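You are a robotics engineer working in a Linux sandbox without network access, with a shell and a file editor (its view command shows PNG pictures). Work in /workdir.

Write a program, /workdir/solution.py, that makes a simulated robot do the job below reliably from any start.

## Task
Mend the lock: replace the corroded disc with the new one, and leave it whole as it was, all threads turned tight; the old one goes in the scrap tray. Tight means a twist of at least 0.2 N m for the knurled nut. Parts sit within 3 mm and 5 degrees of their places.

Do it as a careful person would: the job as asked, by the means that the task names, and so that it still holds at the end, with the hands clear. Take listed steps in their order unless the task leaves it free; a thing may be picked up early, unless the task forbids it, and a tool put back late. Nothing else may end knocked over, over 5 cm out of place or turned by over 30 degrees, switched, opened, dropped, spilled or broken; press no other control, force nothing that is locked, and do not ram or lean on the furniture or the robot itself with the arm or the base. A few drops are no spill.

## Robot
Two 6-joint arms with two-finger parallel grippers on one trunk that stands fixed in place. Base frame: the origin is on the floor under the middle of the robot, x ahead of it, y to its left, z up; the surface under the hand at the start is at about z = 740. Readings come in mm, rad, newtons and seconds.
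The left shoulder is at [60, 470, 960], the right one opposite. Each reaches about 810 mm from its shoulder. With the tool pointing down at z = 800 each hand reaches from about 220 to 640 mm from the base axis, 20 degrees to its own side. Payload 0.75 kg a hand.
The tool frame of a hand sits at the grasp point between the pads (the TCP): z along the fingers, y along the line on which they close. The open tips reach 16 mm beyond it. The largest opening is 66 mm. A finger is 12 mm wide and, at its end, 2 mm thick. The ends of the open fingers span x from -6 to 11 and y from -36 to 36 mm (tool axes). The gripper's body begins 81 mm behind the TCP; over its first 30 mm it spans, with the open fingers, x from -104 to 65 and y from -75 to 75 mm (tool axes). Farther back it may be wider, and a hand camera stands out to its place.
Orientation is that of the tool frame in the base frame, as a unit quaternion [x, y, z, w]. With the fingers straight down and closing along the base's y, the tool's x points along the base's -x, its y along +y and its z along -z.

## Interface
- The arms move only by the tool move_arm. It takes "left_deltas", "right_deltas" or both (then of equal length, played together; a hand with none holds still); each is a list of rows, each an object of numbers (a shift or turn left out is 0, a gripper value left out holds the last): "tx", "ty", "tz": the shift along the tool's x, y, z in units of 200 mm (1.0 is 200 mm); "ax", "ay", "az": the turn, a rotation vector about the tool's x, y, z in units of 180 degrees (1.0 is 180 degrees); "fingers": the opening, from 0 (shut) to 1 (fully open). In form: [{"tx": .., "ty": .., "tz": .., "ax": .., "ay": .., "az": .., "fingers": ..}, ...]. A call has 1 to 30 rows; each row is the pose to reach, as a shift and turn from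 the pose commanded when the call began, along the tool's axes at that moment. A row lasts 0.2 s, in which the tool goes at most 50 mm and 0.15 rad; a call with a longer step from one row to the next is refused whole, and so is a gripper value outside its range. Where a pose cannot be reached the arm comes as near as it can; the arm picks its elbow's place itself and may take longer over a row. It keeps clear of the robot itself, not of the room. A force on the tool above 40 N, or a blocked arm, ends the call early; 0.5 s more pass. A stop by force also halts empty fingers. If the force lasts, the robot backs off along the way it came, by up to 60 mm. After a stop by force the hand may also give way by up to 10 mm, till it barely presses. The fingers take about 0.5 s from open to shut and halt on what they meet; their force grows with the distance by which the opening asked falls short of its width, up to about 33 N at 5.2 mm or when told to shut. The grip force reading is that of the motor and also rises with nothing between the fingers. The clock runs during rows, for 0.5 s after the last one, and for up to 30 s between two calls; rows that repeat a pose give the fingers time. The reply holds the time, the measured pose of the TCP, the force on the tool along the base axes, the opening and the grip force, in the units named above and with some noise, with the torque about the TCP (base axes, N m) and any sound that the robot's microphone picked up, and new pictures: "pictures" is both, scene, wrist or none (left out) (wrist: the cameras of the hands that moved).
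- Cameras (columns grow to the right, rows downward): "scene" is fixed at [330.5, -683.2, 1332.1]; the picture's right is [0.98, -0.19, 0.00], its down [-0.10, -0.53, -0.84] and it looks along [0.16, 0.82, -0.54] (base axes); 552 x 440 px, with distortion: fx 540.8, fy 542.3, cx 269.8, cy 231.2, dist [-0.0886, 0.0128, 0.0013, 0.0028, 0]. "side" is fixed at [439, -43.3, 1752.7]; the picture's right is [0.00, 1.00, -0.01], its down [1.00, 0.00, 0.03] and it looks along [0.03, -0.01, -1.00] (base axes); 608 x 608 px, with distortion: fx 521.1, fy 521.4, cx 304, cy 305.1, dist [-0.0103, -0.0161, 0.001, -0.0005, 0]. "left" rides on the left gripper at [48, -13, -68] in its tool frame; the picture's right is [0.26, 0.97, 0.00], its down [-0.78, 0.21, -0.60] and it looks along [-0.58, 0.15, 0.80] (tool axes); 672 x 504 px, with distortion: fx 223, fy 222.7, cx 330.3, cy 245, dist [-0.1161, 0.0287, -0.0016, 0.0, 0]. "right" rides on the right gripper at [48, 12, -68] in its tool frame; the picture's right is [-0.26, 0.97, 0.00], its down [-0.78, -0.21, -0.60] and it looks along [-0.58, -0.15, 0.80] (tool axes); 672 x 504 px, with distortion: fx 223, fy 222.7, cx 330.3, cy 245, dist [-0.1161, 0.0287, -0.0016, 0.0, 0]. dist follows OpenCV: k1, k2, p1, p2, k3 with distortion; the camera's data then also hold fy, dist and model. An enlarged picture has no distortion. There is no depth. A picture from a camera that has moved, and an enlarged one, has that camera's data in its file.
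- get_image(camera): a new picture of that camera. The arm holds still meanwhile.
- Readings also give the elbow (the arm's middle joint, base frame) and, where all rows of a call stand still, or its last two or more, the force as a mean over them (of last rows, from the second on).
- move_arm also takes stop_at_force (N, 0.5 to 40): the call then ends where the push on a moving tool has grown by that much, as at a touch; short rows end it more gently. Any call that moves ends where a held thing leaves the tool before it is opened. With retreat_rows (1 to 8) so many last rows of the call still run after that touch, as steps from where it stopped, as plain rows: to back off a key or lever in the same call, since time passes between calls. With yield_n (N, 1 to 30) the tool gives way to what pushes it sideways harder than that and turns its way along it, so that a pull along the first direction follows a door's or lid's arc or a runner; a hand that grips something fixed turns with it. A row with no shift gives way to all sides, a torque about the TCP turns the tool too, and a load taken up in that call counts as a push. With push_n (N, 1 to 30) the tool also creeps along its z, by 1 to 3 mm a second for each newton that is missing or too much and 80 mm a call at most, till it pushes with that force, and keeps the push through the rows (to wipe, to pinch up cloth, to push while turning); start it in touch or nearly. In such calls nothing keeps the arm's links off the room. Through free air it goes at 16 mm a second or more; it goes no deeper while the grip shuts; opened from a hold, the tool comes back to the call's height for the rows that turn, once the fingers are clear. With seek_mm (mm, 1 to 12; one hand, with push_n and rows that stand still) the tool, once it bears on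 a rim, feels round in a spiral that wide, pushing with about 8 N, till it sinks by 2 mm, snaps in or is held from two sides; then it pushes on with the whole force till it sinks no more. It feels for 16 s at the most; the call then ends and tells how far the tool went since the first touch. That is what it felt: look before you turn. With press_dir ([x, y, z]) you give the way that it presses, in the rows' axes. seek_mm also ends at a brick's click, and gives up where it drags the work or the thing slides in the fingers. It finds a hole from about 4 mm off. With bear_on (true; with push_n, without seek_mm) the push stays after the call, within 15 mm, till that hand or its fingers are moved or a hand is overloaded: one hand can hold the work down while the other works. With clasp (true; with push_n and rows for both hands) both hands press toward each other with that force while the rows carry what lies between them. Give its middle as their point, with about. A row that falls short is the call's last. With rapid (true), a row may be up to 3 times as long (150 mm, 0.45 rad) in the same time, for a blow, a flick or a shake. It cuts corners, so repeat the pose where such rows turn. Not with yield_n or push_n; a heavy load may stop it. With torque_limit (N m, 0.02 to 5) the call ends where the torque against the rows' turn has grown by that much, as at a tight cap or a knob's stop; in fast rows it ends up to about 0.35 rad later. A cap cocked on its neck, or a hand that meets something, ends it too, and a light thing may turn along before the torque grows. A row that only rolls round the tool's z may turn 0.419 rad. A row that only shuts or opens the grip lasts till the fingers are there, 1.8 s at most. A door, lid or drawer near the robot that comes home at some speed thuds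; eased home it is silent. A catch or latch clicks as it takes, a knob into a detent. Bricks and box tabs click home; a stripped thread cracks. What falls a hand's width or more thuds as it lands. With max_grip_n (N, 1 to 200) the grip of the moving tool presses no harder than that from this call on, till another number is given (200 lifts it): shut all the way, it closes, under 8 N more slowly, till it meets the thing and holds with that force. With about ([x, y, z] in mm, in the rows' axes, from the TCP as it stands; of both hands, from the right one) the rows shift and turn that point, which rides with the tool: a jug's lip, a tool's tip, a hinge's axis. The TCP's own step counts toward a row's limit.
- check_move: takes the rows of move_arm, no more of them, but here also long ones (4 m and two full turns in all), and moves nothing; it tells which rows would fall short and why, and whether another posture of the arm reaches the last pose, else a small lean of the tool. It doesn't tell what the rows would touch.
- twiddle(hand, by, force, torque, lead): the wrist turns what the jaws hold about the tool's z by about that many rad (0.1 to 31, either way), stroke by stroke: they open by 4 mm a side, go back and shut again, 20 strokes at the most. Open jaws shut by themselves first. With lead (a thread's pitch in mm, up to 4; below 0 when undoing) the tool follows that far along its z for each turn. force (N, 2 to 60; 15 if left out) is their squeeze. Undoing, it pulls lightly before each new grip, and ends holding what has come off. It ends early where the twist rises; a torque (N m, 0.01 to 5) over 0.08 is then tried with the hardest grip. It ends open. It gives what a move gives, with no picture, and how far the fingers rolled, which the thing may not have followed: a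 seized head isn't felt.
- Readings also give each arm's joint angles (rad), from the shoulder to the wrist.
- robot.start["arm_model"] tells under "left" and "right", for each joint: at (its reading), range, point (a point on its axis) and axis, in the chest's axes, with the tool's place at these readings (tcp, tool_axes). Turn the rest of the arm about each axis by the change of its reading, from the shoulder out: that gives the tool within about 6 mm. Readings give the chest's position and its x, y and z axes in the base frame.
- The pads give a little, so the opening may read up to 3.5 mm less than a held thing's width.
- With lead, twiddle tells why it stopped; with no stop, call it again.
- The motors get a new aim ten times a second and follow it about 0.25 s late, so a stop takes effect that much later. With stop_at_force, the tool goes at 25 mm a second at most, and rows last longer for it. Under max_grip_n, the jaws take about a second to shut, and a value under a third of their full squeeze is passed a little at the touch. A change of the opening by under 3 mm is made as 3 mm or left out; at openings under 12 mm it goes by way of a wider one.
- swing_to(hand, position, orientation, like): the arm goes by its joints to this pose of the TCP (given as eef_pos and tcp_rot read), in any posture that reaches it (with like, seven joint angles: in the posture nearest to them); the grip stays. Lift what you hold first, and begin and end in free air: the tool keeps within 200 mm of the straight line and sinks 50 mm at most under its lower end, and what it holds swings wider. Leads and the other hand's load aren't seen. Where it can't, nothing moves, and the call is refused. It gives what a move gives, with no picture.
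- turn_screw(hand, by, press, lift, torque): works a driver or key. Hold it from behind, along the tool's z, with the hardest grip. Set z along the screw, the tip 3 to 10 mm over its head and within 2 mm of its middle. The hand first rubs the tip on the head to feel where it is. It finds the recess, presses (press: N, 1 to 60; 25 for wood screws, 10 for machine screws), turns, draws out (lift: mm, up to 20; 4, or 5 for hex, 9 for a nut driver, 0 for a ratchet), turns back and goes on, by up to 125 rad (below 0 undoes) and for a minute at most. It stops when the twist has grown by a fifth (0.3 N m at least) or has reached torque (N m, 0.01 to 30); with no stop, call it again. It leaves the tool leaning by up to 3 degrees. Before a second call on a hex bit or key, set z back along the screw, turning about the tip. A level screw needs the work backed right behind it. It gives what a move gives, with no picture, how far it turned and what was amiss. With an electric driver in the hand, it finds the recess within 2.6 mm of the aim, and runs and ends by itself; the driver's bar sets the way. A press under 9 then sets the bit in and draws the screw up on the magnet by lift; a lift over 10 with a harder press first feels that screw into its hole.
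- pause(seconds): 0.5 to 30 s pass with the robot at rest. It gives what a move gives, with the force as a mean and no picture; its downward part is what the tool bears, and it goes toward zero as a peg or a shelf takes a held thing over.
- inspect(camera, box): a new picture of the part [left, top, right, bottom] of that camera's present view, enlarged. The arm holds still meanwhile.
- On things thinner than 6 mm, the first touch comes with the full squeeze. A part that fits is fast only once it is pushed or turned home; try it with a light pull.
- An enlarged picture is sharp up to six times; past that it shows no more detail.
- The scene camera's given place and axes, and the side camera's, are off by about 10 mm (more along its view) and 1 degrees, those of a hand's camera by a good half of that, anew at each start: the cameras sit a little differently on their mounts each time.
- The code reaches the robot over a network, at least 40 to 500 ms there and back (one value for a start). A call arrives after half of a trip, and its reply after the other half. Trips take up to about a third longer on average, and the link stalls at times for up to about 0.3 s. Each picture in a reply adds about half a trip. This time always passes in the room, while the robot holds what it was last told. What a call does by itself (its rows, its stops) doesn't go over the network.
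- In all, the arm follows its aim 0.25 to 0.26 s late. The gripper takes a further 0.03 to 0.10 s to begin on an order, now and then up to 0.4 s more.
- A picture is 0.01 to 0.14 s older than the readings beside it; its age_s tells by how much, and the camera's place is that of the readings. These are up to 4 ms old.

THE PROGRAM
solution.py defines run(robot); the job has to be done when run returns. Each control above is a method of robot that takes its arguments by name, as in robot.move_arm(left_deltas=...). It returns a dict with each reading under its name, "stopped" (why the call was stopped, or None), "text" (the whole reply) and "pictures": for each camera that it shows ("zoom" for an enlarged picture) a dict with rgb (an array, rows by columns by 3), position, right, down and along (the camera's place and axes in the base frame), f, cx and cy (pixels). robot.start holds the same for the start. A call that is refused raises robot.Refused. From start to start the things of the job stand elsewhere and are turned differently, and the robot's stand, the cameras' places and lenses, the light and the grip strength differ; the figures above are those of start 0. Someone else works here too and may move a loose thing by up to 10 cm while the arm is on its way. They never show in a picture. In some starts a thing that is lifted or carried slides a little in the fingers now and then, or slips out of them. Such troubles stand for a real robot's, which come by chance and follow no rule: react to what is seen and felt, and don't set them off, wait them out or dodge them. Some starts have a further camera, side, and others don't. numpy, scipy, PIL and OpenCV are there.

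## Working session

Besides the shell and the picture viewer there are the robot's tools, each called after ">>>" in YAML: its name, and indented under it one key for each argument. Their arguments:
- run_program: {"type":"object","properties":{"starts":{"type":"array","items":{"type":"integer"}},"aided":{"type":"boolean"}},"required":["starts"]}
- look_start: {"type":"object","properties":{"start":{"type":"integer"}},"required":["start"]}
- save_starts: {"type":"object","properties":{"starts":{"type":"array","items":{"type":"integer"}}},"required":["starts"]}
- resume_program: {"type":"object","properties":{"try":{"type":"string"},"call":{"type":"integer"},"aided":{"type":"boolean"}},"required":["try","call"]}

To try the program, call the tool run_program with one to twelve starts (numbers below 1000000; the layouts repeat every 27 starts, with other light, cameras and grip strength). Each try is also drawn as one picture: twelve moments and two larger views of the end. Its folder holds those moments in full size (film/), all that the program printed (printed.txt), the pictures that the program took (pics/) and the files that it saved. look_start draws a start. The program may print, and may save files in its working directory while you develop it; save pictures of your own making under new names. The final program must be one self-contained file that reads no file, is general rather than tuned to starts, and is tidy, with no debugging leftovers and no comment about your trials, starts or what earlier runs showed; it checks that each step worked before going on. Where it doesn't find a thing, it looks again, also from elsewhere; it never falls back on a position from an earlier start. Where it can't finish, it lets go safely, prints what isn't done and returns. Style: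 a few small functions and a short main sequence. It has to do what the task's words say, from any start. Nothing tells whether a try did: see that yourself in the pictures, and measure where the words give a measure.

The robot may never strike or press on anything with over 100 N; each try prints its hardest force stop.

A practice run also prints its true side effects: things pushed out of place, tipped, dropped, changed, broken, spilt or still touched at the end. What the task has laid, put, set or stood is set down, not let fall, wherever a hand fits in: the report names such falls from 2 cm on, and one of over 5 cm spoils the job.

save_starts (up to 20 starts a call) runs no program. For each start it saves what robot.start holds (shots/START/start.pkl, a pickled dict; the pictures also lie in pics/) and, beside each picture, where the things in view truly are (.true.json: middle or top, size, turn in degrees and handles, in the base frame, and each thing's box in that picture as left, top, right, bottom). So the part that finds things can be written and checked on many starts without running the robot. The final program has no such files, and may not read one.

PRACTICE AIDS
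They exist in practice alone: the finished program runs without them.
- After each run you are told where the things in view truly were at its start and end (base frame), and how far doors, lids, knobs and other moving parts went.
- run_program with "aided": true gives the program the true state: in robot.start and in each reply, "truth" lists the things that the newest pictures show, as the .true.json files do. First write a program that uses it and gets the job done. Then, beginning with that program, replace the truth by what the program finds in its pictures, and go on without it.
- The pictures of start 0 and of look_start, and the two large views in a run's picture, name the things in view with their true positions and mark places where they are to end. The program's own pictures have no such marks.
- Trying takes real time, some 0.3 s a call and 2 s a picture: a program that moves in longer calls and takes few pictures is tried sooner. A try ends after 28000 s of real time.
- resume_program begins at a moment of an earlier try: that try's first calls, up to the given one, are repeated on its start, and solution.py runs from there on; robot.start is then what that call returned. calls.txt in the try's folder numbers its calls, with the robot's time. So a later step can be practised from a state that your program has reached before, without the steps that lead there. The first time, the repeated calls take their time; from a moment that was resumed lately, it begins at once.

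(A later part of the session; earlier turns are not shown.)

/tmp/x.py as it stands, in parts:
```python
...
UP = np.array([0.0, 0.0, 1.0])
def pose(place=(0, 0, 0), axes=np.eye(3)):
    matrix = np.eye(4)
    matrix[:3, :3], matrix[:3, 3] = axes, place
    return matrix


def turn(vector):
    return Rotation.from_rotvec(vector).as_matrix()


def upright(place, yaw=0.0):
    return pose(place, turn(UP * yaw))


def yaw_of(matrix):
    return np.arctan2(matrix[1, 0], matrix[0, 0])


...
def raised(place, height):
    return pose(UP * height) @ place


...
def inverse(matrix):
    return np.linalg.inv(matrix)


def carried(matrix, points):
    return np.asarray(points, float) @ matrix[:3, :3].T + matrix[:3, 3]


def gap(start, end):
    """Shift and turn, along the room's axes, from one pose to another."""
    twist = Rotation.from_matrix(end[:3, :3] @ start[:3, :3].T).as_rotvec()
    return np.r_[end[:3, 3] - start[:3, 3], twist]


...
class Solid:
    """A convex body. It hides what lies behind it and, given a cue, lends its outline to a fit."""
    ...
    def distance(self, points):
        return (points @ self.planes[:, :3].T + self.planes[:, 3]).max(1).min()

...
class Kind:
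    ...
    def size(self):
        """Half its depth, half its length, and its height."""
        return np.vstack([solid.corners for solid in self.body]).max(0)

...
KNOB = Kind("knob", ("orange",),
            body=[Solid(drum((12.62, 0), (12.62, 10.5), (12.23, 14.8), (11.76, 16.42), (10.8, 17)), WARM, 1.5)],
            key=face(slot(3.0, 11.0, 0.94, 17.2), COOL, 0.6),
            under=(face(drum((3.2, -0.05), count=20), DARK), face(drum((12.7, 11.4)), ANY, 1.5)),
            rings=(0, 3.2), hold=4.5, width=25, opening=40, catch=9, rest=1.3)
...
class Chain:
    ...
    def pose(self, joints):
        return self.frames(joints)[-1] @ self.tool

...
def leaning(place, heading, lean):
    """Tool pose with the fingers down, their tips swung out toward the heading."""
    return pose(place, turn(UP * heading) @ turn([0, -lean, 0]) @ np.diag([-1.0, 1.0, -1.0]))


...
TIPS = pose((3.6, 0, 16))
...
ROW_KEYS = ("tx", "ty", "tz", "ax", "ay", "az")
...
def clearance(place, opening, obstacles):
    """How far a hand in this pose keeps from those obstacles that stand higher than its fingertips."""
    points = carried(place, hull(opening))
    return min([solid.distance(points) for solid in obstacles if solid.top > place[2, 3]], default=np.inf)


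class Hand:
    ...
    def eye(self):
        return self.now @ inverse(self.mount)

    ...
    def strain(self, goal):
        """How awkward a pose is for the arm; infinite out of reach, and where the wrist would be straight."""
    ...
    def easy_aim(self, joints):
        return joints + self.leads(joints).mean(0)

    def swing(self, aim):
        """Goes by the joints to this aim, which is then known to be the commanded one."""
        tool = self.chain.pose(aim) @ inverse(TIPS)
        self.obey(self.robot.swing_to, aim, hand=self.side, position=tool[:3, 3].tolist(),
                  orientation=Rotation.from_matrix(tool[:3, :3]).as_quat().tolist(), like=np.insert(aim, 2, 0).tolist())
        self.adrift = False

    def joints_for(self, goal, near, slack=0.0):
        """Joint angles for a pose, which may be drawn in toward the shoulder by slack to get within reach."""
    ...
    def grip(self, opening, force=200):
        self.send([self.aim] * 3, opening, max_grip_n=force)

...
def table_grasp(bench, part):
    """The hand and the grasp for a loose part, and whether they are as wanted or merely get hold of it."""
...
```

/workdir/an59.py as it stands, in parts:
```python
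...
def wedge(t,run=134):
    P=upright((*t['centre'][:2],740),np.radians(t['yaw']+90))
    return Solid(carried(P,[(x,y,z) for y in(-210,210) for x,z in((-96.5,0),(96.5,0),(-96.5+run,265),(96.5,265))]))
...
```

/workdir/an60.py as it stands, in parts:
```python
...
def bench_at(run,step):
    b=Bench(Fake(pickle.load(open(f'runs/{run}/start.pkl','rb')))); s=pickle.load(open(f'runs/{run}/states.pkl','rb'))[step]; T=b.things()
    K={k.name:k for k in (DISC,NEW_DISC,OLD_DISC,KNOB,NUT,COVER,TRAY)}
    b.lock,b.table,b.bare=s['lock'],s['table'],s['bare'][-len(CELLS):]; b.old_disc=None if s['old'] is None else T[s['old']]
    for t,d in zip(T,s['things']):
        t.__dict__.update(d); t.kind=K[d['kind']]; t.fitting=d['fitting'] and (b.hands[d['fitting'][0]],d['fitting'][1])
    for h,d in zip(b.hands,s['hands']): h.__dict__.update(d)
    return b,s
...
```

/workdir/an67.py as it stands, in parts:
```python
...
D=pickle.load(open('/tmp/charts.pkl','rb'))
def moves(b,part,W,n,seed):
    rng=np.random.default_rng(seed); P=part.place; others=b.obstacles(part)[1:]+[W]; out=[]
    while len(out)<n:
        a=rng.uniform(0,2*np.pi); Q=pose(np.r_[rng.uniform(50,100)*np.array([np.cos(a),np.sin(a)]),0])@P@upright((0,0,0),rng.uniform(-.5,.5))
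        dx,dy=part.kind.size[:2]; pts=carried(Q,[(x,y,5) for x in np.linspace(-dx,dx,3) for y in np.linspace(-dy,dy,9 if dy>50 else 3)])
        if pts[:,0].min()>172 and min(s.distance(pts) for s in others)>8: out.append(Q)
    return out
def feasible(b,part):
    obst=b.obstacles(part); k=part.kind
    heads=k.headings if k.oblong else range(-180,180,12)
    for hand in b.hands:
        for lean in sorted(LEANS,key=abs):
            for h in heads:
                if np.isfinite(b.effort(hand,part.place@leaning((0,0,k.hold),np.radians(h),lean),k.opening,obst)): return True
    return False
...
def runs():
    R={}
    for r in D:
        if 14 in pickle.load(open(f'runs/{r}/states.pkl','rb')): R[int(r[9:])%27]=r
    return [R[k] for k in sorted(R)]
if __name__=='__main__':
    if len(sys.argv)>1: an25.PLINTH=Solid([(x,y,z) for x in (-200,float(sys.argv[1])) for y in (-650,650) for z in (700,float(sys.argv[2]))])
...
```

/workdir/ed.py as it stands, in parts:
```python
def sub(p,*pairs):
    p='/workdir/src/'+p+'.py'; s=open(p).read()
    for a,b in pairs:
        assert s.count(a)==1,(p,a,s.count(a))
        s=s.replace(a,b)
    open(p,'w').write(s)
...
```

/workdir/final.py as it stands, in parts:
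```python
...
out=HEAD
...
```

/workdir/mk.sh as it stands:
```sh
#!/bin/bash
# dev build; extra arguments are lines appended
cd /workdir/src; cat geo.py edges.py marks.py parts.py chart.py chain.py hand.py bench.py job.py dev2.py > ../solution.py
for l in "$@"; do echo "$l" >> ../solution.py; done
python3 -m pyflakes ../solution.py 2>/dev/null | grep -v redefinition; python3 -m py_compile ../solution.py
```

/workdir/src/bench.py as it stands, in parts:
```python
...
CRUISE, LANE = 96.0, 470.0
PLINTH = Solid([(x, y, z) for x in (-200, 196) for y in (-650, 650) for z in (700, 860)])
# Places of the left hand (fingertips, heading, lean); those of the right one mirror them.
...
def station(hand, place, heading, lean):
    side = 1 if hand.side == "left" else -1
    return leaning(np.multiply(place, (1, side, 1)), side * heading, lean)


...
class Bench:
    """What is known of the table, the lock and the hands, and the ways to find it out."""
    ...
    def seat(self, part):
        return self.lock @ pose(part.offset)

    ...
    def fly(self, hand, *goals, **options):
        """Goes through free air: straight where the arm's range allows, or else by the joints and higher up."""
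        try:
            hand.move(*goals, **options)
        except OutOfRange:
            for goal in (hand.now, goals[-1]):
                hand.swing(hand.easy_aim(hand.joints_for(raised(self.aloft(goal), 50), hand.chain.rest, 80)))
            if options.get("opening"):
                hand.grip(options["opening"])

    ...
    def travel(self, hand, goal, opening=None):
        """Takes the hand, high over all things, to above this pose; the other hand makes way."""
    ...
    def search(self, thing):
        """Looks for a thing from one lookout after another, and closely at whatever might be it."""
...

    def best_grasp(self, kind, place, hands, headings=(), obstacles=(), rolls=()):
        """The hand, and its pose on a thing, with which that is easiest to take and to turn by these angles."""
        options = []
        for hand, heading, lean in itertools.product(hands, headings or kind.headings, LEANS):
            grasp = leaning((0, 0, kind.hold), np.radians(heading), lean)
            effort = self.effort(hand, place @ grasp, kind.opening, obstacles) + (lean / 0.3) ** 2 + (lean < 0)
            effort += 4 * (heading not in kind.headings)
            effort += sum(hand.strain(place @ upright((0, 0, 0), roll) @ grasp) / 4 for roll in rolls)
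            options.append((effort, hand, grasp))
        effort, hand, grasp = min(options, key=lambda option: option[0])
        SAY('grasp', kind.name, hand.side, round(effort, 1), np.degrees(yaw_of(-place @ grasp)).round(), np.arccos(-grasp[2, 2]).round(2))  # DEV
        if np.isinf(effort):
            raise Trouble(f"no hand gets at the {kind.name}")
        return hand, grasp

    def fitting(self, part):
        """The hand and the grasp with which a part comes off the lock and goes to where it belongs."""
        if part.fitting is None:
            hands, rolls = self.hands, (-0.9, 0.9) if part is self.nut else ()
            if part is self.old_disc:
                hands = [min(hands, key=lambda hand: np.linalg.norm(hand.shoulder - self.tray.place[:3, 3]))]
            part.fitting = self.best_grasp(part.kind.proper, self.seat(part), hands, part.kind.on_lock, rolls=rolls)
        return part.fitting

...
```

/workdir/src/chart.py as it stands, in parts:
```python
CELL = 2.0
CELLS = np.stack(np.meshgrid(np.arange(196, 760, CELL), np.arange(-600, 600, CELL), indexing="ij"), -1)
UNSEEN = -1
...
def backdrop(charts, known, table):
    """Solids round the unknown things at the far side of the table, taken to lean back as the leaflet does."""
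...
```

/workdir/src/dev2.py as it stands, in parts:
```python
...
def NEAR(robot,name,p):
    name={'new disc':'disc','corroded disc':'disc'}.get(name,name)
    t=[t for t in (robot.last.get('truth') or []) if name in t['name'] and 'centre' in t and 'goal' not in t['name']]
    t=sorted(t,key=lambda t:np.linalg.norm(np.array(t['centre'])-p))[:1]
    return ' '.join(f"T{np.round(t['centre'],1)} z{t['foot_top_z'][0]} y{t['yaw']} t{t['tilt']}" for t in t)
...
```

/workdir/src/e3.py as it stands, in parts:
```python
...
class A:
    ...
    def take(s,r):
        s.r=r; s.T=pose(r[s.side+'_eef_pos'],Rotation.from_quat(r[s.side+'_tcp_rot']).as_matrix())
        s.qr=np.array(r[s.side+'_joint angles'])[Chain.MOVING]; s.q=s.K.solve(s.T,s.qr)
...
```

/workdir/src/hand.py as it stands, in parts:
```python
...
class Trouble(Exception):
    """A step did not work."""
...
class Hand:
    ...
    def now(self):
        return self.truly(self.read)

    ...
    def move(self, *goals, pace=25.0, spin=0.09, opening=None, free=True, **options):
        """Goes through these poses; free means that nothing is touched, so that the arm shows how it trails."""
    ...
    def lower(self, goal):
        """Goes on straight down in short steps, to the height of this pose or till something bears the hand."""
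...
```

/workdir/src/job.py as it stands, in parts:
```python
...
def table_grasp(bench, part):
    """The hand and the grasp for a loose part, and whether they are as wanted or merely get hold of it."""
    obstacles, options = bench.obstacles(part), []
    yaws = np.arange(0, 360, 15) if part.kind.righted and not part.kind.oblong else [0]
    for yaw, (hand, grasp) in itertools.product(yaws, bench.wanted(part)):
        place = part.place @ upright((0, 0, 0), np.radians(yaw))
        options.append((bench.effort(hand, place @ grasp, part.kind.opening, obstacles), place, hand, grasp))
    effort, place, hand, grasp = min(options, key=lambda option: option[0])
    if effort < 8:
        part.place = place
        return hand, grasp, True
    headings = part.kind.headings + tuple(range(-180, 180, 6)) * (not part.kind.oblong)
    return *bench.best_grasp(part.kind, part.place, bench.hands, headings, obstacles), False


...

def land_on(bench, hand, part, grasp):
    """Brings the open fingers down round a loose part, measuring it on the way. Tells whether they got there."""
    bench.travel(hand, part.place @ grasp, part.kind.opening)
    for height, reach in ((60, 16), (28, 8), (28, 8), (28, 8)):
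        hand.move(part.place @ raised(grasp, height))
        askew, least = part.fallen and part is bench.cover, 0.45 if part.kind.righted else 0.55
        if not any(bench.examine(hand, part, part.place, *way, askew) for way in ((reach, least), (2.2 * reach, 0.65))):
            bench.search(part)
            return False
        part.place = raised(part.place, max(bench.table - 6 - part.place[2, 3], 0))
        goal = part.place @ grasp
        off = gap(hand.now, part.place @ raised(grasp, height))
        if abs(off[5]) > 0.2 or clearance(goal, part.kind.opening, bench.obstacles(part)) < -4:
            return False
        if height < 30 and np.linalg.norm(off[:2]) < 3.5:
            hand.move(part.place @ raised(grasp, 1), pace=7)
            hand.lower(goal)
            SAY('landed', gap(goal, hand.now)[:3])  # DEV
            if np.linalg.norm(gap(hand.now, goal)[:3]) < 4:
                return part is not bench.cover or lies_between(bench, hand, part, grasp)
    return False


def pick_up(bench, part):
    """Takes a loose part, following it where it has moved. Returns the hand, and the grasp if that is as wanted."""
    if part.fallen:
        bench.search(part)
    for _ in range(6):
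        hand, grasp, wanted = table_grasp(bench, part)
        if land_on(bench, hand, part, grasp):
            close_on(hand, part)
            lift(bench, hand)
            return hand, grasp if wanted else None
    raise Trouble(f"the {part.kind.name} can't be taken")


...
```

```bash
cd /workdir; cat > /tmp/probe.py <<'E'

def run(robot):
    b=Bench(robot); h=b.hands[0]
    h.swing(h.easy_aim(h.joints_for(station(h,(300,150,900),-0.5,0),h.joints)))
    for name,heading,lean,opening,z,y in (('par',-np.pi/2,0.4,66,744,0),('par',-np.pi/2,0.1,66,744,150),('in',0,-0.4,0,757,100),('in',0,-0.1,0,757,100),('in',0,-0.4,40,744,100),('sh',-1.87,-0.1,66,744,376),('sh',0,-0.4,0,757,400)):
        h.grip(opening)
        for x in range(290,170,-10):
            goal=leaning((x,y,z),heading,lean); rows=[]
            for g in (raised(goal,130),goal):
                step=gap(np.eye(4),TIPS@inverse(h.chain.pose(h.aim))@g@inverse(TIPS))
                rows.append(dict(zip(ROW_KEYS,(step/([200]*3+[np.pi]*3)).tolist())))
            r=robot.check_move(left_deltas=rows)
            true=Solid([(a,c,d) for a in (-200,172) for c in (-650,650) for d in (700,830)])
            print(name,round(heading,1),lean,opening,x,'clear',round(clearance(goal,opening,[true])),r['text'][:150].replace('\n',' '))
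E
./mk.sh "$(cat /tmp/probe.py)"
```

```text
(no output)
```

>>> run_program:
  starts: [0]

```text
start 0: the program crashed; ended at 2 s after 1 calls; force stops 0; side effects: none; picture: runs/044_start0/film.png
truly, at the start (base frame, mm): disc middle [322.0, 194.0, 746.0], turned -169.0 degrees; lock cover middle [467.0, 22.0, 781.0], turned -90.0 degrees; knurled nut middle [467.0, -52.0, 797.0], turned -90.0 degrees; lock knob middle [467.0, 95.0, 799.0], turned -90.0 degrees; lock knob middle [467.0, 49.0, 799.0], turned -90.0 degrees; lock knob middle [467.0, 3.0, 799.0], turned -90.0 degrees; scrap top [553.0, 272.0, 744.0], turned -88.0 degrees; scrap tray middle [553.0, 272.0, 751.0], turned -88.0 degrees; leaflet middle [678.0, -100.0, 873.0], turned -75.0 degrees
truly, at the end (base frame, mm): disc middle [322.0, 194.0, 746.0], turned -169.0 degrees; lock cover middle [467.0, 22.0, 781.0], turned -90.0 degrees; knurled nut middle [467.0, -52.0, 797.0], turned -90.0 degrees; lock knob middle [467.0, 95.0, 799.0], turned -90.0 degrees; lock knob middle [467.0, 49.0, 799.0], turned -90.0 degrees; lock knob middle [467.0, 3.0, 799.0], turned -90.0 degrees; scrap top [553.0, 272.0, 744.0], turned -88.0 degrees; scrap tray middle [553.0, 272.0, 751.0], turned -88.0 degrees; leaflet middle [678.0, -100.0, 873.0], turned -75.0 degrees
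Traceback (most recent call last):
  File "solution.py", line 1908, in run
    h.swing(h.easy_aim(h.joints_for(station(h,(300,150,900),-0.5,0),h.joints)))
    ~~~~~~~^^^^^^^^^^^^^^^^^^^^^^^^^^^^^^^^^^^^^^^^^^^^^^^^^^^^^^^^^^^^^^^^^^^^
  File "solution.py", line 837, in swing
    self.obey(self.robot.swing_to, aim, hand=self.side, position=tool[:3, 3].tolist(),
    ~~~~~~~~~^^^^^^^^^^^^^^^^^^^^^^^^^^^^^^^^^^^^^^^^^^^^^^^^^^^^^^^^^^^^^^^^^^^^^^^^^
  File "solution.py", line 813, in obey
    LOG(self, 'send', reply)  # DEV
    ~~~^^^^^^^^^^^^^^^^^^^^^
  File "solution.py", line 1847, in LOG
    e=dict(call=COUNT['calls'],kind=kind,side=h.side,aim=h.aim.copy(),joints=h.joints.copy(),read=h.read.copy(),now=h.now,lead=h.leads(h.joints),bias=h.bias.copy(),mount=h.mount.copy(),opening=h.opening,force=h.force,torque=h.torque,load=h.load,part=h.part and h.part.kind.name,truth=h.robot.last.get('truth'))
                                                                                                                                                                                                                                                                                            ^^^^^^^^^^^^^^^^
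AttributeError: 'function' object has no attribute 'get'
```

```bash
cd /workdir; sed -i 's/b=Bench(robot); h=/robot=Counting(robot); b=Bench(robot); h=/' /tmp/probe.py; ./mk.sh "$(cat /tmp/probe.py)"
```

```text
(no output)
```

>>> run_program:
  starts: [0]
  aided: true

```text
start 0: the program ran to its end; ended at 38 s after 92 calls; force stops 0; side effects: none; picture: runs/045_start0/film.png
truly, at the start (base frame, mm): disc middle [322.0, 194.0, 746.0], turned -169.0 degrees; lock cover middle [467.0, 22.0, 781.0], turned -90.0 degrees; knurled nut middle [467.0, -52.0, 797.0], turned -90.0 degrees; lock knob middle [467.0, 95.0, 799.0], turned -90.0 degrees; lock knob middle [467.0, 49.0, 799.0], turned -90.0 degrees; lock knob middle [467.0, 3.0, 799.0], turned -90.0 degrees; scrap top [553.0, 272.0, 744.0], turned -88.0 degrees; scrap tray middle [553.0, 272.0, 751.0], turned -88.0 degrees; leaflet middle [678.0, -100.0, 873.0], turned -75.0 degrees
truly, at the end (base frame, mm): disc middle [322.0, 194.0, 746.0], turned -169.0 degrees; lock cover middle [467.0, 22.0, 781.0], turned -90.0 degrees; knurled nut middle [467.0, -52.0, 797.0], turned -90.0 degrees; lock knob middle [467.0, 95.0, 799.0], turned -90.0 degrees; lock knob middle [467.0, 49.0, 799.0], turned -90.0 degrees; lock knob middle [467.0, 3.0, 799.0], turned -90.0 degrees; scrap top [553.0, 272.0, 744.0], turned -88.0 degrees; scrap tray middle [553.0, 272.0, 751.0], turned -88.0 degrees; leaflet middle [678.0, -100.0, 873.0], turned -75.0 degrees
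lear 2 left hand would fall short: row 2 (row 2: the arm would meet the robot's body; short by 92.0 mm and 0.0 rad; another posture of the arm reaches the la
sh -1.9 -0.1 66 290 clear 32 every row is in reach
sh -1.9 -0.1 66 280 clear 22 every row is in reach
sh -1.9 -0.1 66 270 clear 12 every row is in reach
sh -1.9 -0.1 66 260 clear 7 every row is in reach
sh -1.9 -0.1 66 250 clear -2 left hand would fall short: row 2 (row 2: the arm would meet the robot's body; short by 7.0 mm and 0.0 rad; no clear posture reaches the last pose fro
sh -1.9 -0.1 66 240 clear -12 left hand would fall short: row 2 (row 2: the arm would meet the robot's body; short by 44.0 mm and 0.0 rad; no clear posture reaches the last pose fr
sh -1.9 -0.1 66 230 clear -16 left hand would fall short: row 2 (row 2: the arm would meet the robot's body; short by 61.0 mm and 0.0 rad; no clear posture reaches the last pose fr
sh -1.9 -0.1 66 220 clear -20 left hand would fall short: row 2 (row 2: the arm would meet the robot's body; short by 78.0 mm and 0.0 rad; no clear posture reaches the last pose fr
sh -1.9 -0.1 66 210 clear -30 left hand would fall short: row 2 (row 2: the arm would meet the robot's body; short by 95.0 mm and 0.0 rad; no clear posture reaches the last pose fr
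sh -1.9 -0.1 66 200 clear -34 left hand would fall short: row 2 (row 2: the arm would meet the robot's body; short by 95.0 mm and 0.0 rad; no clear posture reaches the last pose fr
sh -1.9 -0.1 66 190 clear -39 left hand would fall short: row 2 (row 2: the arm would meet the robot's body; short by 107.0 mm and 0.0 rad; no clear posture reaches the last pose f
sh -1.9 -0.1 66 180 clear -49 left hand would fall short: row 2 (row 2: the arm would meet the robot's body; short by 123.0 mm and 0.0 rad; no clear posture reaches the last pose f
sh 0 -0.4 0 290 clear 88 every row is in reach
sh 0 -0.4 0 280 clear 78 every row is in reach
sh 0 -0.4 0 270 clear 68 every row is in reach
sh 0 -0.4 0 260 clear 58 every row is in reach
sh 0 -0.4 0 250 clear 48 every row is in reach
sh 0 -0.4 0 240 clear 44 every row is in reach
sh 0 -0.4 0 230 clear 34 every row is in reach
sh 0 -0.4 0 220 clear 24 every row is in reach
sh 0 -0.4 0 210 clear 15 every row is in reach
sh 0 -0.4 0 200 clear 15 every row is in reach
sh 0 -0.4 0 190 clear 12 every row is in reach
sh 0 -0.4 0 180 clear 2 left hand would fall short: row 2 (row 2: the arm would meet the robot's body; short by 79.0 mm and 0.0 rad; another posture of the arm reaches the la
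```

```bash
cd /workdir; cp bak/final_043.py solution.py; cat runs/045_start0/printed.txt
```

```text
par -1.6 0.4 66 290 clear 43 every row is in reach
par -1.6 0.4 66 280 clear 33 every row is in reach
par -1.6 0.4 66 270 clear 23 every row is in reach
par -1.6 0.4 66 260 clear 13 every row is in reach
par -1.6 0.4 66 250 clear 3 left hand would fall short: row 2 (row 2: the arm would meet the robot's body; short by 15.0 mm and 0.0 rad; no clear posture reaches the last pose fr
par -1.6 0.4 66 240 clear -7 left hand would fall short: row 2 (row 2: the arm would meet the robot's body; short by 16.0 mm and 0.0 rad; no clear posture reaches the last pose fr
par -1.6 0.4 66 230 clear -13 left hand would fall short: row 2 (row 2: the arm would meet the robot's body; short by 59.0 mm and 0.0 rad; no clear posture reaches the last pose fr
par -1.6 0.4 66 220 clear -23 left hand would fall short: row 2 (row 2: the arm would meet the robot's body; short by 78.0 mm and 0.0 rad; no clear posture reaches the last pose fr
par -1.6 0.4 66 210 clear -26 left hand would fall short: row 2 (row 2: the arm would meet the robot's body; short by 96.0 mm and 0.0 rad; no clear posture reaches the last pose fr
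par -1.6 0.4 66 200 clear -34 left hand would fall short: row 2 (row 2: the arm would meet the robot's body; short by 96.0 mm and 0.0 rad; no clear posture reaches the last pose fr
par -1.6 0.4 66 190 clear -42 left hand would fall short: row 2 (row 2: the arm would meet the robot's body; short by 96.0 mm and 0.0 rad; no clear posture reaches the last pose fr
par -1.6 0.4 66 180 clear -44 left hand would fall short: row 2 (row 2: the arm would meet the robot's body; short by 96.0 mm and 0.0 rad; no clear posture reaches the last pose fr
par -1.6 0.1 66 290 clear 43 every row is in reach
par -1.6 0.1 66 280 clear 33 every row is in reach
par -1.6 0.1 66 270 clear 23 every row is in reach
par -1.6 0.1 66 260 clear 13 every row is in reach
par -1.6 0.1 66 250 clear 7 left hand would fall short: row 2 (row 2: the arm would meet the robot's body; short by 4.0 mm and 0.0 rad; no clear posture reaches the last pose fro
par -1.6 0.1 66 240 clear -3 left hand would fall short: row 2 (row 2: the arm would meet the robot's body; short by 7.0 mm and 0.0 rad; no clear posture reaches the last pose fro
par -1.6 0.1 66 230 clear -13 left hand would fall short: row 2 (row 2: the arm would meet the robot's body; short by 53.0 mm and 0.0 rad; no clear posture reaches the last pose fr
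par -1.6 0.1 66 220 clear -14 left hand would fall short: row 2 (row 2: the arm would meet the robot's body; short by 76.0 mm and 0.0 rad; no clear posture reaches the last pose fr
par -1.6 0.1 66 210 clear -24 left hand would fall short: row 2 (row 2: the arm would meet the robot's body; short by 95.0 mm and 0.0 rad; no clear posture reaches the last pose fr
par -1.6 0.1 66 200 clear -33 left hand would fall short: row 2 (row 2: the arm would meet the robot's body; short by 95.0 mm and 0.0 rad; no clear posture reaches the last pose fr
par -1.6 0.1 66 190 clear -34 left hand would fall short: row 2 (row 2: the arm would meet the robot's body; short by 95.0 mm and 0.0 rad; no clear posture reaches the last pose fr
par -1.6 0.1 66 180 clear -44 left hand would fall short: row 2 (row 2: the arm would meet the robot's body; short by 95.0 mm and 0.0 rad; no clear posture reaches the last pose fr
in 0 -0.4 0 290 clear 88 every row is in reach
in 0 -0.4 0 280 clear 78 every row is in reach
in 0 -0.4 0 270 clear 68 every row is in reach
in 0 -0.4 0 260 clear 58 every row is in reach
in 0 -0.4 0 250 clear 48 every row is in reach
in 0 -0.4 0 240 clear 44 every row is in reach
in 0 -0.4 0 230 clear 34 every row is in reach
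in 0 -0.4 0 220 clear 24 every row is in reach
in 0 -0.4 0 210 clear 15 every row is in reach
in 0 -0.4 0 200 clear 15 every row is in reach
in 0 -0.4 0 190 clear 12 every row is in reach
in 0 -0.4 0 180 clear 2 left hand would fall short: row 2 (row 2: the arm would meet the robot's body; short by 78.0 mm and 0.0 rad; another posture of the arm reaches the la
in 0 -0.1 0 290 clear 53 every row is in reach
in 0 -0.1 0 280 clear 43 every row is in reach
in 0 -0.1 0 270 clear 34 every row is in reach
in 0 -0.1 0 260 clear 34 every row is in reach
in 0 -0.1 0 250 clear 29 every row is in reach
in 0 -0.1 0 240 clear 19 every row is in reach
in 0 -0.1 0 230 clear 9 every row is in reach
in 0 -0.1 0 220 clear 4 every row is in reach
in 0 -0.1 0 210 clear 4 every row is in reach
in 0 -0.1 0 200 clear 4 every row is in reach
in 0 -0.1 0 190 clear 4 left hand would fall short: row 2 (row 2: the arm would meet the robot's body; short by 23.0 mm and 0.0 rad; no clear posture reaches the last pose fr
in 0 -0.1 0 180 clear -3 left hand would fall short: row 2 (row 2: the arm would meet the robot's body; short by 81.0 mm and 0.0 rad; no clear posture reaches the last pose fr
in 0 -0.4 40 290 clear 88 every row is in reach
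in 0 -0.4 40 280 clear 78 every row is in reach
in 0 -0.4 40 270 clear 68 every row is in reach
in 0 -0.4 40 260 clear 58 every row is in reach
in 0 -0.4 40 250 clear 48 every row is in reach
in 0 -0.4 40 240 clear 38 every row is in reach
in 0 -0.4 40 230 clear 34 every row is in reach
in 0 -0.4 40 220 clear 24 every row is in reach
in 0 -0.4 40 210 clear 14 every row is in reach
in 0 -0.4 40 200 clear 4 every row is in reach
in 0 -0.4 40 190 clear 2 every row is in reach
in 0 -0.4 40 180 clear 2 left hand would fall short: row 2 (row 2: the arm would meet the robot's body; short by 92.0 mm and 0.0 rad; another posture of the arm reaches the la
sh -1.9 -0.1 66 290 clear 32 every row is in reach
sh -1.9 -0.1 66 280 clear 22 every row is in reach
sh -1.9 -0.1 66 270 clear 12 every row is in reach
sh -1.9 -0.1 66 260 clear 7 every row is in reach
sh -1.9 -0.1 66 250 clear -2 left hand would fall short: row 2 (row 2: the arm would meet the robot's body; short by 7.0 mm and 0.0 rad; no clear posture reaches the last pose fro
sh -1.9 -0.1 66 240 clear -12 left hand would fall short: row 2 (row 2: the arm would meet the robot's body; short by 44.0 mm and 0.0 rad; no clear posture reaches the last pose fr
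sh -1.9 -0.1 66 230 clear -16 left hand would fall short: row 2 (row 2: the arm would meet the robot's body; short by 61.0 mm and 0.0 rad; no clear posture reaches the last pose fr
sh -1.9 -0.1 66 220 clear -20 left hand would fall short: row 2 (row 2: the arm would meet the robot's body; short by 78.0 mm and 0.0 rad; no clear posture reaches the last pose fr
sh -1.9 -0.1 66 210 clear -30 left hand would fall short: row 2 (row 2: the arm would meet the robot's body; short by 95.0 mm and 0.0 rad; no clear posture reaches the last pose fr
sh -1.9 -0.1 66 200 clear -34 left hand would fall short: row 2 (row 2: the arm would meet the robot's body; short by 95.0 mm and 0.0 rad; no clear posture reaches the last pose fr
sh -1.9 -0.1 66 190 clear -39 left hand would fall short: row 2 (row 2: the arm would meet the robot's body; short by 107.0 mm and 0.0 rad; no clear posture reaches the last pose f
sh -1.9 -0.1 66 180 clear -49 left hand would fall short: row 2 (row 2: the arm would meet the robot's body; short by 123.0 mm and 0.0 rad; no clear posture reaches the last pose f
sh 0 -0.4 0 290 clear 88 every row is in reach
sh 0 -0.4 0 280 clear 78 every row is in reach
sh 0 -0.4 0 270 clear 68 every row is in reach
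sh 0 -0.4 0 260 clear 58 every row is in reach
sh 0 -0.4 0 250 clear 48 every row is in reach
sh 0 -0.4 0 240 clear 44 every row is in reach
sh 0 -0.4 0 230 clear 34 every row is in reach
sh 0 -0.4 0 220 clear 24 every row is in reach
sh 0 -0.4 0 210 clear 15 every row is in reach
sh 0 -0.4 0 200 clear 15 every row is in reach
sh 0 -0.4 0 190 clear 12 every row is in reach
sh 0 -0.4 0 180 clear 2 left hand would fall short: row 2 (row 2: the arm would meet the robot's body; short by 79.0 mm and 0.0 rad; another posture of the arm reaches the la
```

```bash
cd /workdir; cat ed.py; cat > /tmp/e.py <<'E'
from ed import *
sub('chart',("np.arange(196, 760, CELL)","np.arange(184, 760, CELL)"))
sub('bench',
("PLINTH = Solid([(x, y, z) for x in (-200, 196) for y in (-650, 650) for z in (700, 860)])",
 "# The robot's plinth, with a margin that grows with the height, as a hand's lean is less certain than its place.\n"
 "PLINTH = Solid([(x, y, z) for x, z in ((-200, 700), (180, 700), (196, 848), (-200, 848)) for y in (-650, 650)])"),
('''    def best_grasp(self, kind, place, hands, headings=(), obstacles=(), rolls=()):
        """The hand, and its pose on a thing, with which that is easiest to take and to turn by these angles."""
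''','''    def easiest(self, kind, place, hands, headings=(), obstacles=(), rolls=()):
        """The least effort with which a thing can be taken and turned by these angles, with the hand and its pose."""
'''),
('''        effort, hand, grasp = min(options, key=lambda option: option[0])
        SAY('grasp\'''','''        return min(options, key=lambda option: option[0])

    def best_grasp(self, kind, *arguments, **options):
        effort, hand, grasp = self.easiest(kind, *arguments, **options)
        SAY('grasp\''''),
("np.degrees(yaw_of(-place @ grasp)).round()","np.degrees(yaw_of(-arguments[0] @ grasp)).round()"))
sub('job',
('''    """The hand and the grasp for a loose part, and whether they are as wanted or merely get hold of it."""
''','''    """The effort, the hand and the grasp for a loose part, and whether these are as wanted or merely get hold of it."""
'''),
("        return hand, grasp, True\n","        return effort, hand, grasp, True\n"),
("    return *bench.best_grasp(part.kind, part.place, bench.hands, headings, obstacles), False","    return *bench.easiest(part.kind, part.place, bench.hands, headings, obstacles), False"),
('''def land_on(bench, hand, part, grasp):
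    """Brings the open fingers down round a loose part, measuring it on the way. Tells whether they got there."""
    bench.travel(hand, part.place @ grasp, part.kind.opening)
''','''def land_on(bench, hand, part, grasp, opening):
    """Brings the fingers down to a loose part, measuring it on the way. Tells whether they got there."""
    bench.travel(hand, part.place @ grasp, opening)
'''),
("clearance(goal, part.kind.opening, bench.obstacles(part)) < -4","clearance(goal, opening, bench.obstacles(part)) < -4"),
('''def pick_up(bench, part):''','''def way_out(bench, part):
    """The shift over the table, clear of other things, after which a part is easiest to take."""
    obstacles, options = bench.obstacles(part), []
    rim = np.outer(np.linspace(-1, 1, 15), (0, part.kind.size[1], 0)) + UP * 5
    rim = carried(part.place, np.vstack([rim + (x, 0, 0) for x in (-part.kind.size[0], part.kind.size[0])]))
    for length, yaw in itertools.product((45, 80), np.radians(np.arange(0, 360, 30))):
        way = length * turn(UP * yaw)[0]
        if min(solid.distance(rim + way * share) for solid in obstacles + bench.backdrop for share in (0.5, 1)) > 5:
            effort = bench.easiest(part.kind, pose(way) @ part.place, bench.hands, obstacles=obstacles)[0]
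            options.append((effort + length / 20, way))
    effort, way = min(options, key=lambda option: option[0], default=(np.inf, None))
    SAY('way out', effort, way)  # DEV
    if np.isinf(effort):
        raise Trouble(f"no hand gets at the {part.kind.name}")
    return pose(way)


def slide_out(bench, part):
    """Sets the shut fingers on top of a part that no hand gets round, and slides it to where one does."""
    top = replace(part.kind, hold=part.kind.size[2], opening=0, headings=KNOB.headings)
    way = way_out(bench, part)
    hand, touch = bench.best_grasp(top, part.place, bench.hands, obstacles=bench.obstacles(part))
    if land_on(bench, hand, part, touch, 0):
        hand.lower(raised(hand.now, -8))
        pressing = raised(hand.now, -4)
        hand.move(pressing, way @ pressing, pace=5, free=False)
        SAY('slid', hand.now[:3, 3], hand.force, NEAR(hand.robot, part.kind.name, hand.now[:3, 3]))  # DEV
        part.place = way @ part.place
        hand.move(raised(hand.now, 20), pace=5, free=False)


def pick_up(bench, part):'''),
('''        hand, grasp, wanted = table_grasp(bench, part)
        if land_on(bench, hand, part, grasp):
''','''        effort, hand, grasp, wanted = table_grasp(bench, part)
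        SAY('table grasp', effort, hand.side, wanted)  # DEV
        if np.isinf(effort):
            slide_out(bench, part)
        elif land_on(bench, hand, part, grasp, part.kind.opening):
'''))
sub('dev2',("s['bare'][-len(CELLS):]","np.pad(s['bare'],((40,0),(0,0)))[-len(CELLS):]"))
E
PYTHONPATH=. python3 /tmp/e.py; sed -i "s/s\['bare'\]\[-len(CELLS):\]/np.pad(s['bare'],((40,0),(0,0)))[-len(CELLS):]/" an60.py; python3 an67.py | tail -1; grep -H "park cover" runs/042_*/dev.txt; grep -H "===== 10" runs/042_*/dev.txt; grep -n "opening" src/hand.py | head -30
```

```text
def sub(p,*pairs):
    p='/workdir/src/'+p+'.py'; s=open(p).read()
    for a,b in pairs:
        assert s.count(a)==1,(p,a,s.count(a))
        s=s.replace(a,b)
    open(p,'w').write(s)
def cut(p,a,b,new):
    p='/workdir/src/'+p+'.py'; s=open(p).read(); i=s.index(a); j=s.index(b,i) if b else len(s)
    open(p,'w').write(s[:i]+new+s[j:])
[1.6, 14.9, 0.0, 0.0, 0.0, 0.2]
runs/042_start406/dev.txt:[245] park cover 5.2 (array([556. , 276. , 742.1]), np.float64(19.0))
runs/042_start413/dev.txt:[211] park cover 4.3 (array([316. ,  24. , 739.4]), np.float64(42.0))
runs/042_start432/dev.txt:[213] park cover 3.9 (array([316. ,  36. , 739.3]), np.float64(40.0))
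runs/042_start434/dev.txt:[211] park cover 4.7 (array([544. , 324. , 739.3]), np.float64(39.0))
runs/042_start437/dev.txt:[211] park cover 4.7 (array([316. , -36. , 738.6]), np.float64(20.0))
runs/042_start441/dev.txt:[214] park cover 5.0 (array([316. , 348. , 740.8]), np.float64(139.0))
runs/042_start444/dev.txt:[209] park cover 4.3 (array([544. , 252. , 739.7]), np.float64(39.0))
runs/042_start449/dev.txt:[213] park cover 5.0 (array([544. , 360. , 738.8]), np.float64(41.0))
runs/042_start451/dev.txt:[207] park cover 5.5 (array([328. , 372. , 739.1]), np.float64(140.0))
runs/042_start452/dev.txt:[207] park cover 4.8 (array([316. , 312. , 739.6]), np.float64(140.0))
runs/042_start453/dev.txt:[211] park cover 4.6 (array([340. , 360. , 739.7]), np.float64(140.0))
runs/042_start458/dev.txt:[210] park cover 5.0 (array([520. , 336. , 737.6]), np.float64(20.0))
runs/042_start406/dev.txt:[362] ===== 10 put on the cover t None real 578
runs/042_start413/dev.txt:[322] ===== 10 put on the cover t None real 478
runs/042_start432/dev.txt:[296] ===== 10 put on the cover t None real 496
runs/042_start434/dev.txt:[315] ===== 10 put on the cover t None real 515
runs/042_start437/dev.txt:[347] ===== 10 put on the cover t None real 527
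runs/042_start441/dev.txt:[323] ===== 10 put on the cover t None real 584
runs/042_start444/dev.txt:[412] ===== 10 put on the cover t None real 729
runs/042_start449/dev.txt:[354] ===== 10 put on the cover t None real 607
runs/042_start451/dev.txt:[314] ===== 10 put on the cover t None real 522
runs/042_start452/dev.txt:[327] ===== 10 put on the cover t None real 531
runs/042_start453/dev.txt:[321] ===== 10 put on the cover t None real 558
runs/042_start458/dev.txt:[319] ===== 10 put on the cover t None real 508
27:def hull(opening):
29:    fingers = [(x, side * (opening / 2 + 3 + 0.47 * back), -back) for back in (0, 10, 20, 35, 55, 74)
37:def clearance(place, opening, obstacles):
39:    points = carried(place, hull(opening))
65:        self.opening = reply[self.side + "_grip_width"]
111:        return self.part is not None and self.opening > self.part.kind.width / 2
150:    def send(self, aims, opening=None, **options):
157:            if opening is not None:
158:                rows[-1]["fingers"] = min(1.0, opening / FULL_OPENING)
205:    def move(self, *goals, pace=25.0, spin=0.09, opening=None, free=True, **options):
211:            self.send(aims[first:first + 30], opening, **options)
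259:    def grip(self, opening, force=200):
260:        self.send([self.aim] * 3, opening, max_grip_n=force)
279:        return fingers_in_view(self.mount, self.opening)
289:        edges = finger_edges(self.opening)
```

```bash
cd /workdir; cat > /tmp/e.py <<'E'
from ed import *
sub('bench',('if options.get("opening"):','if options.get("opening") is not None:'))
E
PYTHONPATH=. python3 /tmp/e.py; cat > an68.py <<'E'
# can a part that no hand gets round be slid out?
from an67 import *
exec(open('src/job.py').read(),an25.__dict__)
def one(r):
    C,t,z=D[r]; W=wedge(t); out=[]; n=0
    for step,get,N in ((10,lambda b:b.cover,60),(9,lambda b:b.new_disc,40)):
        b,s=bench_at(r,2); B=backdrop(np.pad(C,((0,0),(len(CELLS)-C.shape[1],0),(0,0)),constant_values=-1),b.obstacles(),z)
        b,s=bench_at(r,step); b.backdrop=B; part=get(b); M=moves(b,part,W,N,step)
        for Q in M:
            part.place=Q
            if feasible(b,part): continue
            n+=1; t0=time.time()
            try:
                way=an25.way_out(b,part); top=replace(part.kind,hold=part.kind.size[2],opening=0,headings=KNOB.headings)
                e,h,g=b.easiest(top,Q,b.hands,obstacles=b.obstacles(part)); e2=b.effort(h,way@Q@g,0,b.obstacles(part))
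                if not (e<12 and e2<12): out.append((r[9:],part.kind.name,Q[:2,3].round(),round(np.degrees(yaw_of(Q))),way[:2,3].round(),round(e,1),round(e2,1),h.side,round(time.time()-t0,1)))
            except Trouble as x: out.append((r[9:],part.kind.name,Q[:2,3].round(),round(np.degrees(yaw_of(Q))),'NO WAY',round(time.time()-t0,1)))
    return n,out
if __name__=='__main__':
    R=Pool(2).map(one,runs()); print(sum(n for n,_ in R))
    for n,o in R:
        for x in o: print(*x)
E
time python3 an68.py
```

```text
223
351 cover [238.  34.] 19 [ 69. -40.] 3.9 inf left 0.4
406 new disc [ 191. -131.] 7 [80.  0.] 27.3 inf right 0.6
406 new disc [194. -97.] 4 [80.  0.] 16.0 inf right 0.7
406 new disc [ 194. -119.] -15 [45.  0.] 17.3 3.8 right 0.6
382 new disc [ 197. -158.] -24 [80.  0.] 13.1 inf right 0.5
359 cover [238.  23.] 21 [ 69. -40.] 3.9 inf left 0.4
414 new disc [194. -86.] 6 [80.  0.] 15.5 inf right 0.7
414 new disc [188. -37.] 4 [80.  0.] inf inf left 0.8
416 cover [218.  -7.] 11 [80.  0.] 6.2 inf left 0.4
416 cover [237.   3.] 8 [ 69. -40.] 4.1 inf left 0.4
256 new disc [ 195. -160.] -24 [80.  0.] 15.7 inf right 0.5
393 cover [237.   3.] 8 [ 69. -40.] 4.1 inf left 0.5
393 cover [254.  42.] -6 [ 40. -69.] 2.6 inf left 0.4
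421 new disc [612.  12.] 26 [-40. -69.] 15.9 inf left 0.3
396 cover [264.  45.] 2 [ 40. -69.] 2.0 inf left 0.4
427 new disc [189. 118.] -1 [80.  0.] inf inf left 0.7
real	1m14.585s
user	2m21.344s
sys	0m0.519s
```

```bash
cd /workdir; cat > /tmp/e.py <<'E'
from ed import *
sub('bench',
('''obstacles=(), rolls=()):
        """The least effort with which a thing can be taken and turned by these angles, with the hand and its pose."""''',
'''obstacles=(), onward=()):
        """The least effort with which a thing is taken and brought to the onward places, with the hand and its pose."""'''),
("sum(hand.strain(place @ upright((0, 0, 0), roll) @ grasp) / 4 for roll in rolls)","sum(hand.strain(later @ grasp) / 4 for later in onward)"),
('''            hands, rolls = self.hands, (-0.9, 0.9) if part is self.nut else ()
''','''            hands, seat = self.hands, self.seat(part)
            turned = [seat @ upright((0, 0, 0), roll) for roll in (-0.9, 0.9) if part is self.nut]
'''),
("self.best_grasp(part.kind.proper, self.seat(part), hands, part.kind.on_lock, rolls=rolls)","self.best_grasp(part.kind.proper, seat, hands, part.kind.on_lock, onward=turned)"))
sub('job',("bench.best_grasp(top, part.place, bench.hands, obstacles=bench.obstacles(part))","bench.best_grasp(top, part.place, bench.hands, (), bench.obstacles(part), [way @ part.place])"))
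E
PYTHONPATH=. python3 /tmp/e.py; sed -i 's/obstacles=b.obstacles(part)); e2/obstacles=b.obstacles(part),onward=[way@Q]); e2/' an68.py; python3 an68.py
cat > /tmp/patch.py <<'E'
def PATCH(b):
    global way_out
    keep=way_out; way_out=lambda b,p:pose(SHOVE); slide_out(b,b.cover); way_out=keep; b.search(b.cover)
E
./mk.sh "RESUME=('042_start437',10)" "STOP_AT=11" "SHOVE=(-75,0,0)" "$(cat /tmp/patch.py)"; sed -n 345,349p runs/042_start437/calls.txt
```

```text
223
406 new disc [ 191. -131.] 7 [80.  0.] 28.6 4.5 right 0.6
406 new disc [194. -97.] 4 [80.  0.] 17.7 4.6 right 0.7
406 new disc [ 194. -119.] -15 [45.  0.] 18.2 3.8 right 0.6
382 new disc [ 197. -158.] -24 [80.  0.] 22.3 4.0 right 0.5
414 new disc [194. -86.] 6 [80.  0.] 20.2 3.8 right 0.8
414 new disc [188. -37.] 4 [80.  0.] inf inf left 0.9
256 new disc [ 195. -160.] -24 [80.  0.] 30.2 4.0 right 0.6
421 new disc [612.  12.] 26 [-40. -69.] inf inf left 0.3
427 new disc [189. 118.] -1 [80.  0.] inf inf left 0.7
345 605.9 s move_arm
346 606.0 s inspect
347 606.3 s inspect
348 608.6 s move_arm
349 611.2 s move_arm
```

>>> resume_program:
  try: "042_start437"
  call: 347
  aided: true

```text
start 437: the program ran to its end; ended at 710 s after 50 calls; force stops 0; side effects: none; picture: runs/046_start437/film.png
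truly, at the start (base frame, mm): disc middle [553.0, 17.0, 746.0], turned -146.0 degrees; lock cover middle [467.0, 22.0, 781.0], turned -90.0 degrees; knurled nut middle [467.0, -52.0, 797.0], turned -90.0 degrees; lock knob middle [467.0, 95.0, 799.0], turned -90.0 degrees; lock knob middle [467.0, 49.0, 799.0], turned -90.0 degrees; lock knob middle [467.0, 3.0, 799.0], turned -90.0 degrees; scrap top [411.0, 283.0, 744.0], turned -126.0 degrees; scrap tray middle [411.0, 283.0, 751.0], turned -126.0 degrees; leaflet middle [745.0, 18.0, 873.0], turned -107.0 degrees
truly, at the end (base frame, mm): disc middle [467.0, 95.0, 779.0], turned -90.0 degrees; disc middle [467.0, 48.0, 779.0], turned -90.0 degrees; lock cover middle [468.0, 22.0, 781.0], turned -90.0 degrees; knurled nut middle [320.0, -233.0, 747.0], turned 5.0 degrees; lock knob middle [332.0, 182.0, 748.0], turned -92.0 degrees; lock knob middle [320.0, 109.0, 748.0], turned -91.0 degrees; lock knob middle [511.0, 230.0, 748.0], turned -51.0 degrees; corroded disc middle [415.0, 280.0, 750.0], turned -97.0 degrees; scrap top [411.0, 283.0, 744.0], turned -126.0 degrees; leaflet middle [745.0, 18.0, 873.0], turned -107.0 degrees; scrap tray middle [411.0, 283.0, 751.0], turned -126.0 degrees
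```

```bash
cd /workdir; cut -c1-230 runs/046_start437/dev.txt
```

```text
[347] grasp cover right 0.1 60.0 0.1
[354]   examine cover up 0.78 [ 0.9 -2.1 -0.7] [ 3.9 -3.5 -1.3] at [315.7 -37.9 737.9] 18.8 T[322. -37. 749.] z740.0 y-71.0 t0
[356]   examine cover up 0.79 [-11.9  47.4  -0.1] [ 6.1 -6.   0.3] at [303.3   8.9 737.8] 18.8 T[322. -37. 749.] z740.0 y-71.0 t0
[358]   examine cover up 0.88 [ 12.8 -48.3   1.5] [0.4 1.  0.1] at [315.2 -40.3 739.2] 18.9 T[322. -37. 749.] z740.0 y-71.0 t0
[360]   examine cover up 0.81 [-12.3  49.   -1.2] [ 6.  -5.7  0.2] at [303.    8.6 738.1] 18.8 T[322. -37. 749.] z740.0 y-71.0 t0
[366] candidate cover 0.71 [308. -42.] was [302.2   7.7]
[367]   examine cover up 0.98 [ 0.4  1.3 -2. ] [-0.  -0.2  0. ] at [308.4 -40.7 736.7] 18.0 T[322. -37. 749.] z740.0 y-71.0 t0
[367] ===== 10 put on the cover t None real 475
[367] table grasp 0.02420315945348483 left True
[371]   examine cover up 1.0 [8.2 4.3 1.4] [ 0.6 -1.2  1.9] at [316.6 -36.4 738. ] 19.9 T[322. -37. 749.] z740.0 y-71.0 t0
[373]   examine cover up 1.0 [ 0.8  0.  -0.2] [ 0.5 -1.2  0.2] at [317.2 -36.4 737.8] 20.2 T[322. -37. 749.] z740.0 y-71.0 t0
[374] landed [-1.2  2.2 -1. ]
[375]   examine cover up 0.97 [ 0.2  0.1 -0.1] [ 0.5 -1.3  0.2] at [317.2 -36.5 737.7] 20.4 T[322. -37. 749.] z740.0 y-71.0 t0
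[379]   load cover 0.94 1.0 [ 0.7 -1.1  0.6] [ 0.5 -1.5 -0.1] w 53.3
[384]   load cover 0.95 1.0 [-0.  0. -0.] [ 0.  0. -0.] w 53.3
[384] off seat [ 1.1  0.6 26.4] [0.  0.4 0. ] [-0.6  0.3  1.5] T[469.  23. 807.] z798.0 y-90.0 t0
[385] hover [-1.  -0.  -3.8] [ 3.2 -2.   0.4] T[467.  23. 792.] z782.0 y-90.0 t0
[392]   load cover 0.95 1.0 [-0.   0.1  0. ] [0.  0.1 0. ] w 53.3
[392] off seat [ 0.8 -0.3  0.2] [-0.   0.2 -0.2] [-3.3  2.6  7.5] T[468.  22. 781.] z772.0 y-90.0 t0
[396]   sight l 0 0.92 [-0.1  0.1 -0.5] [-0.   0.   0.2]
[397]   examine cover up 1.0 [ 0.  -0.1 -0.1] [-0.1  0.1  0.1] at [462.   19.4 770.5] 0.3 T[468.  22. 781.] z772.0 y-90.0 t0
[397] CHECK cover True [ 0.1 -0.1 -0.1] -0.0 True
[397] ===== 11 screw the nut tight t None real 527
[397] END real 527
```

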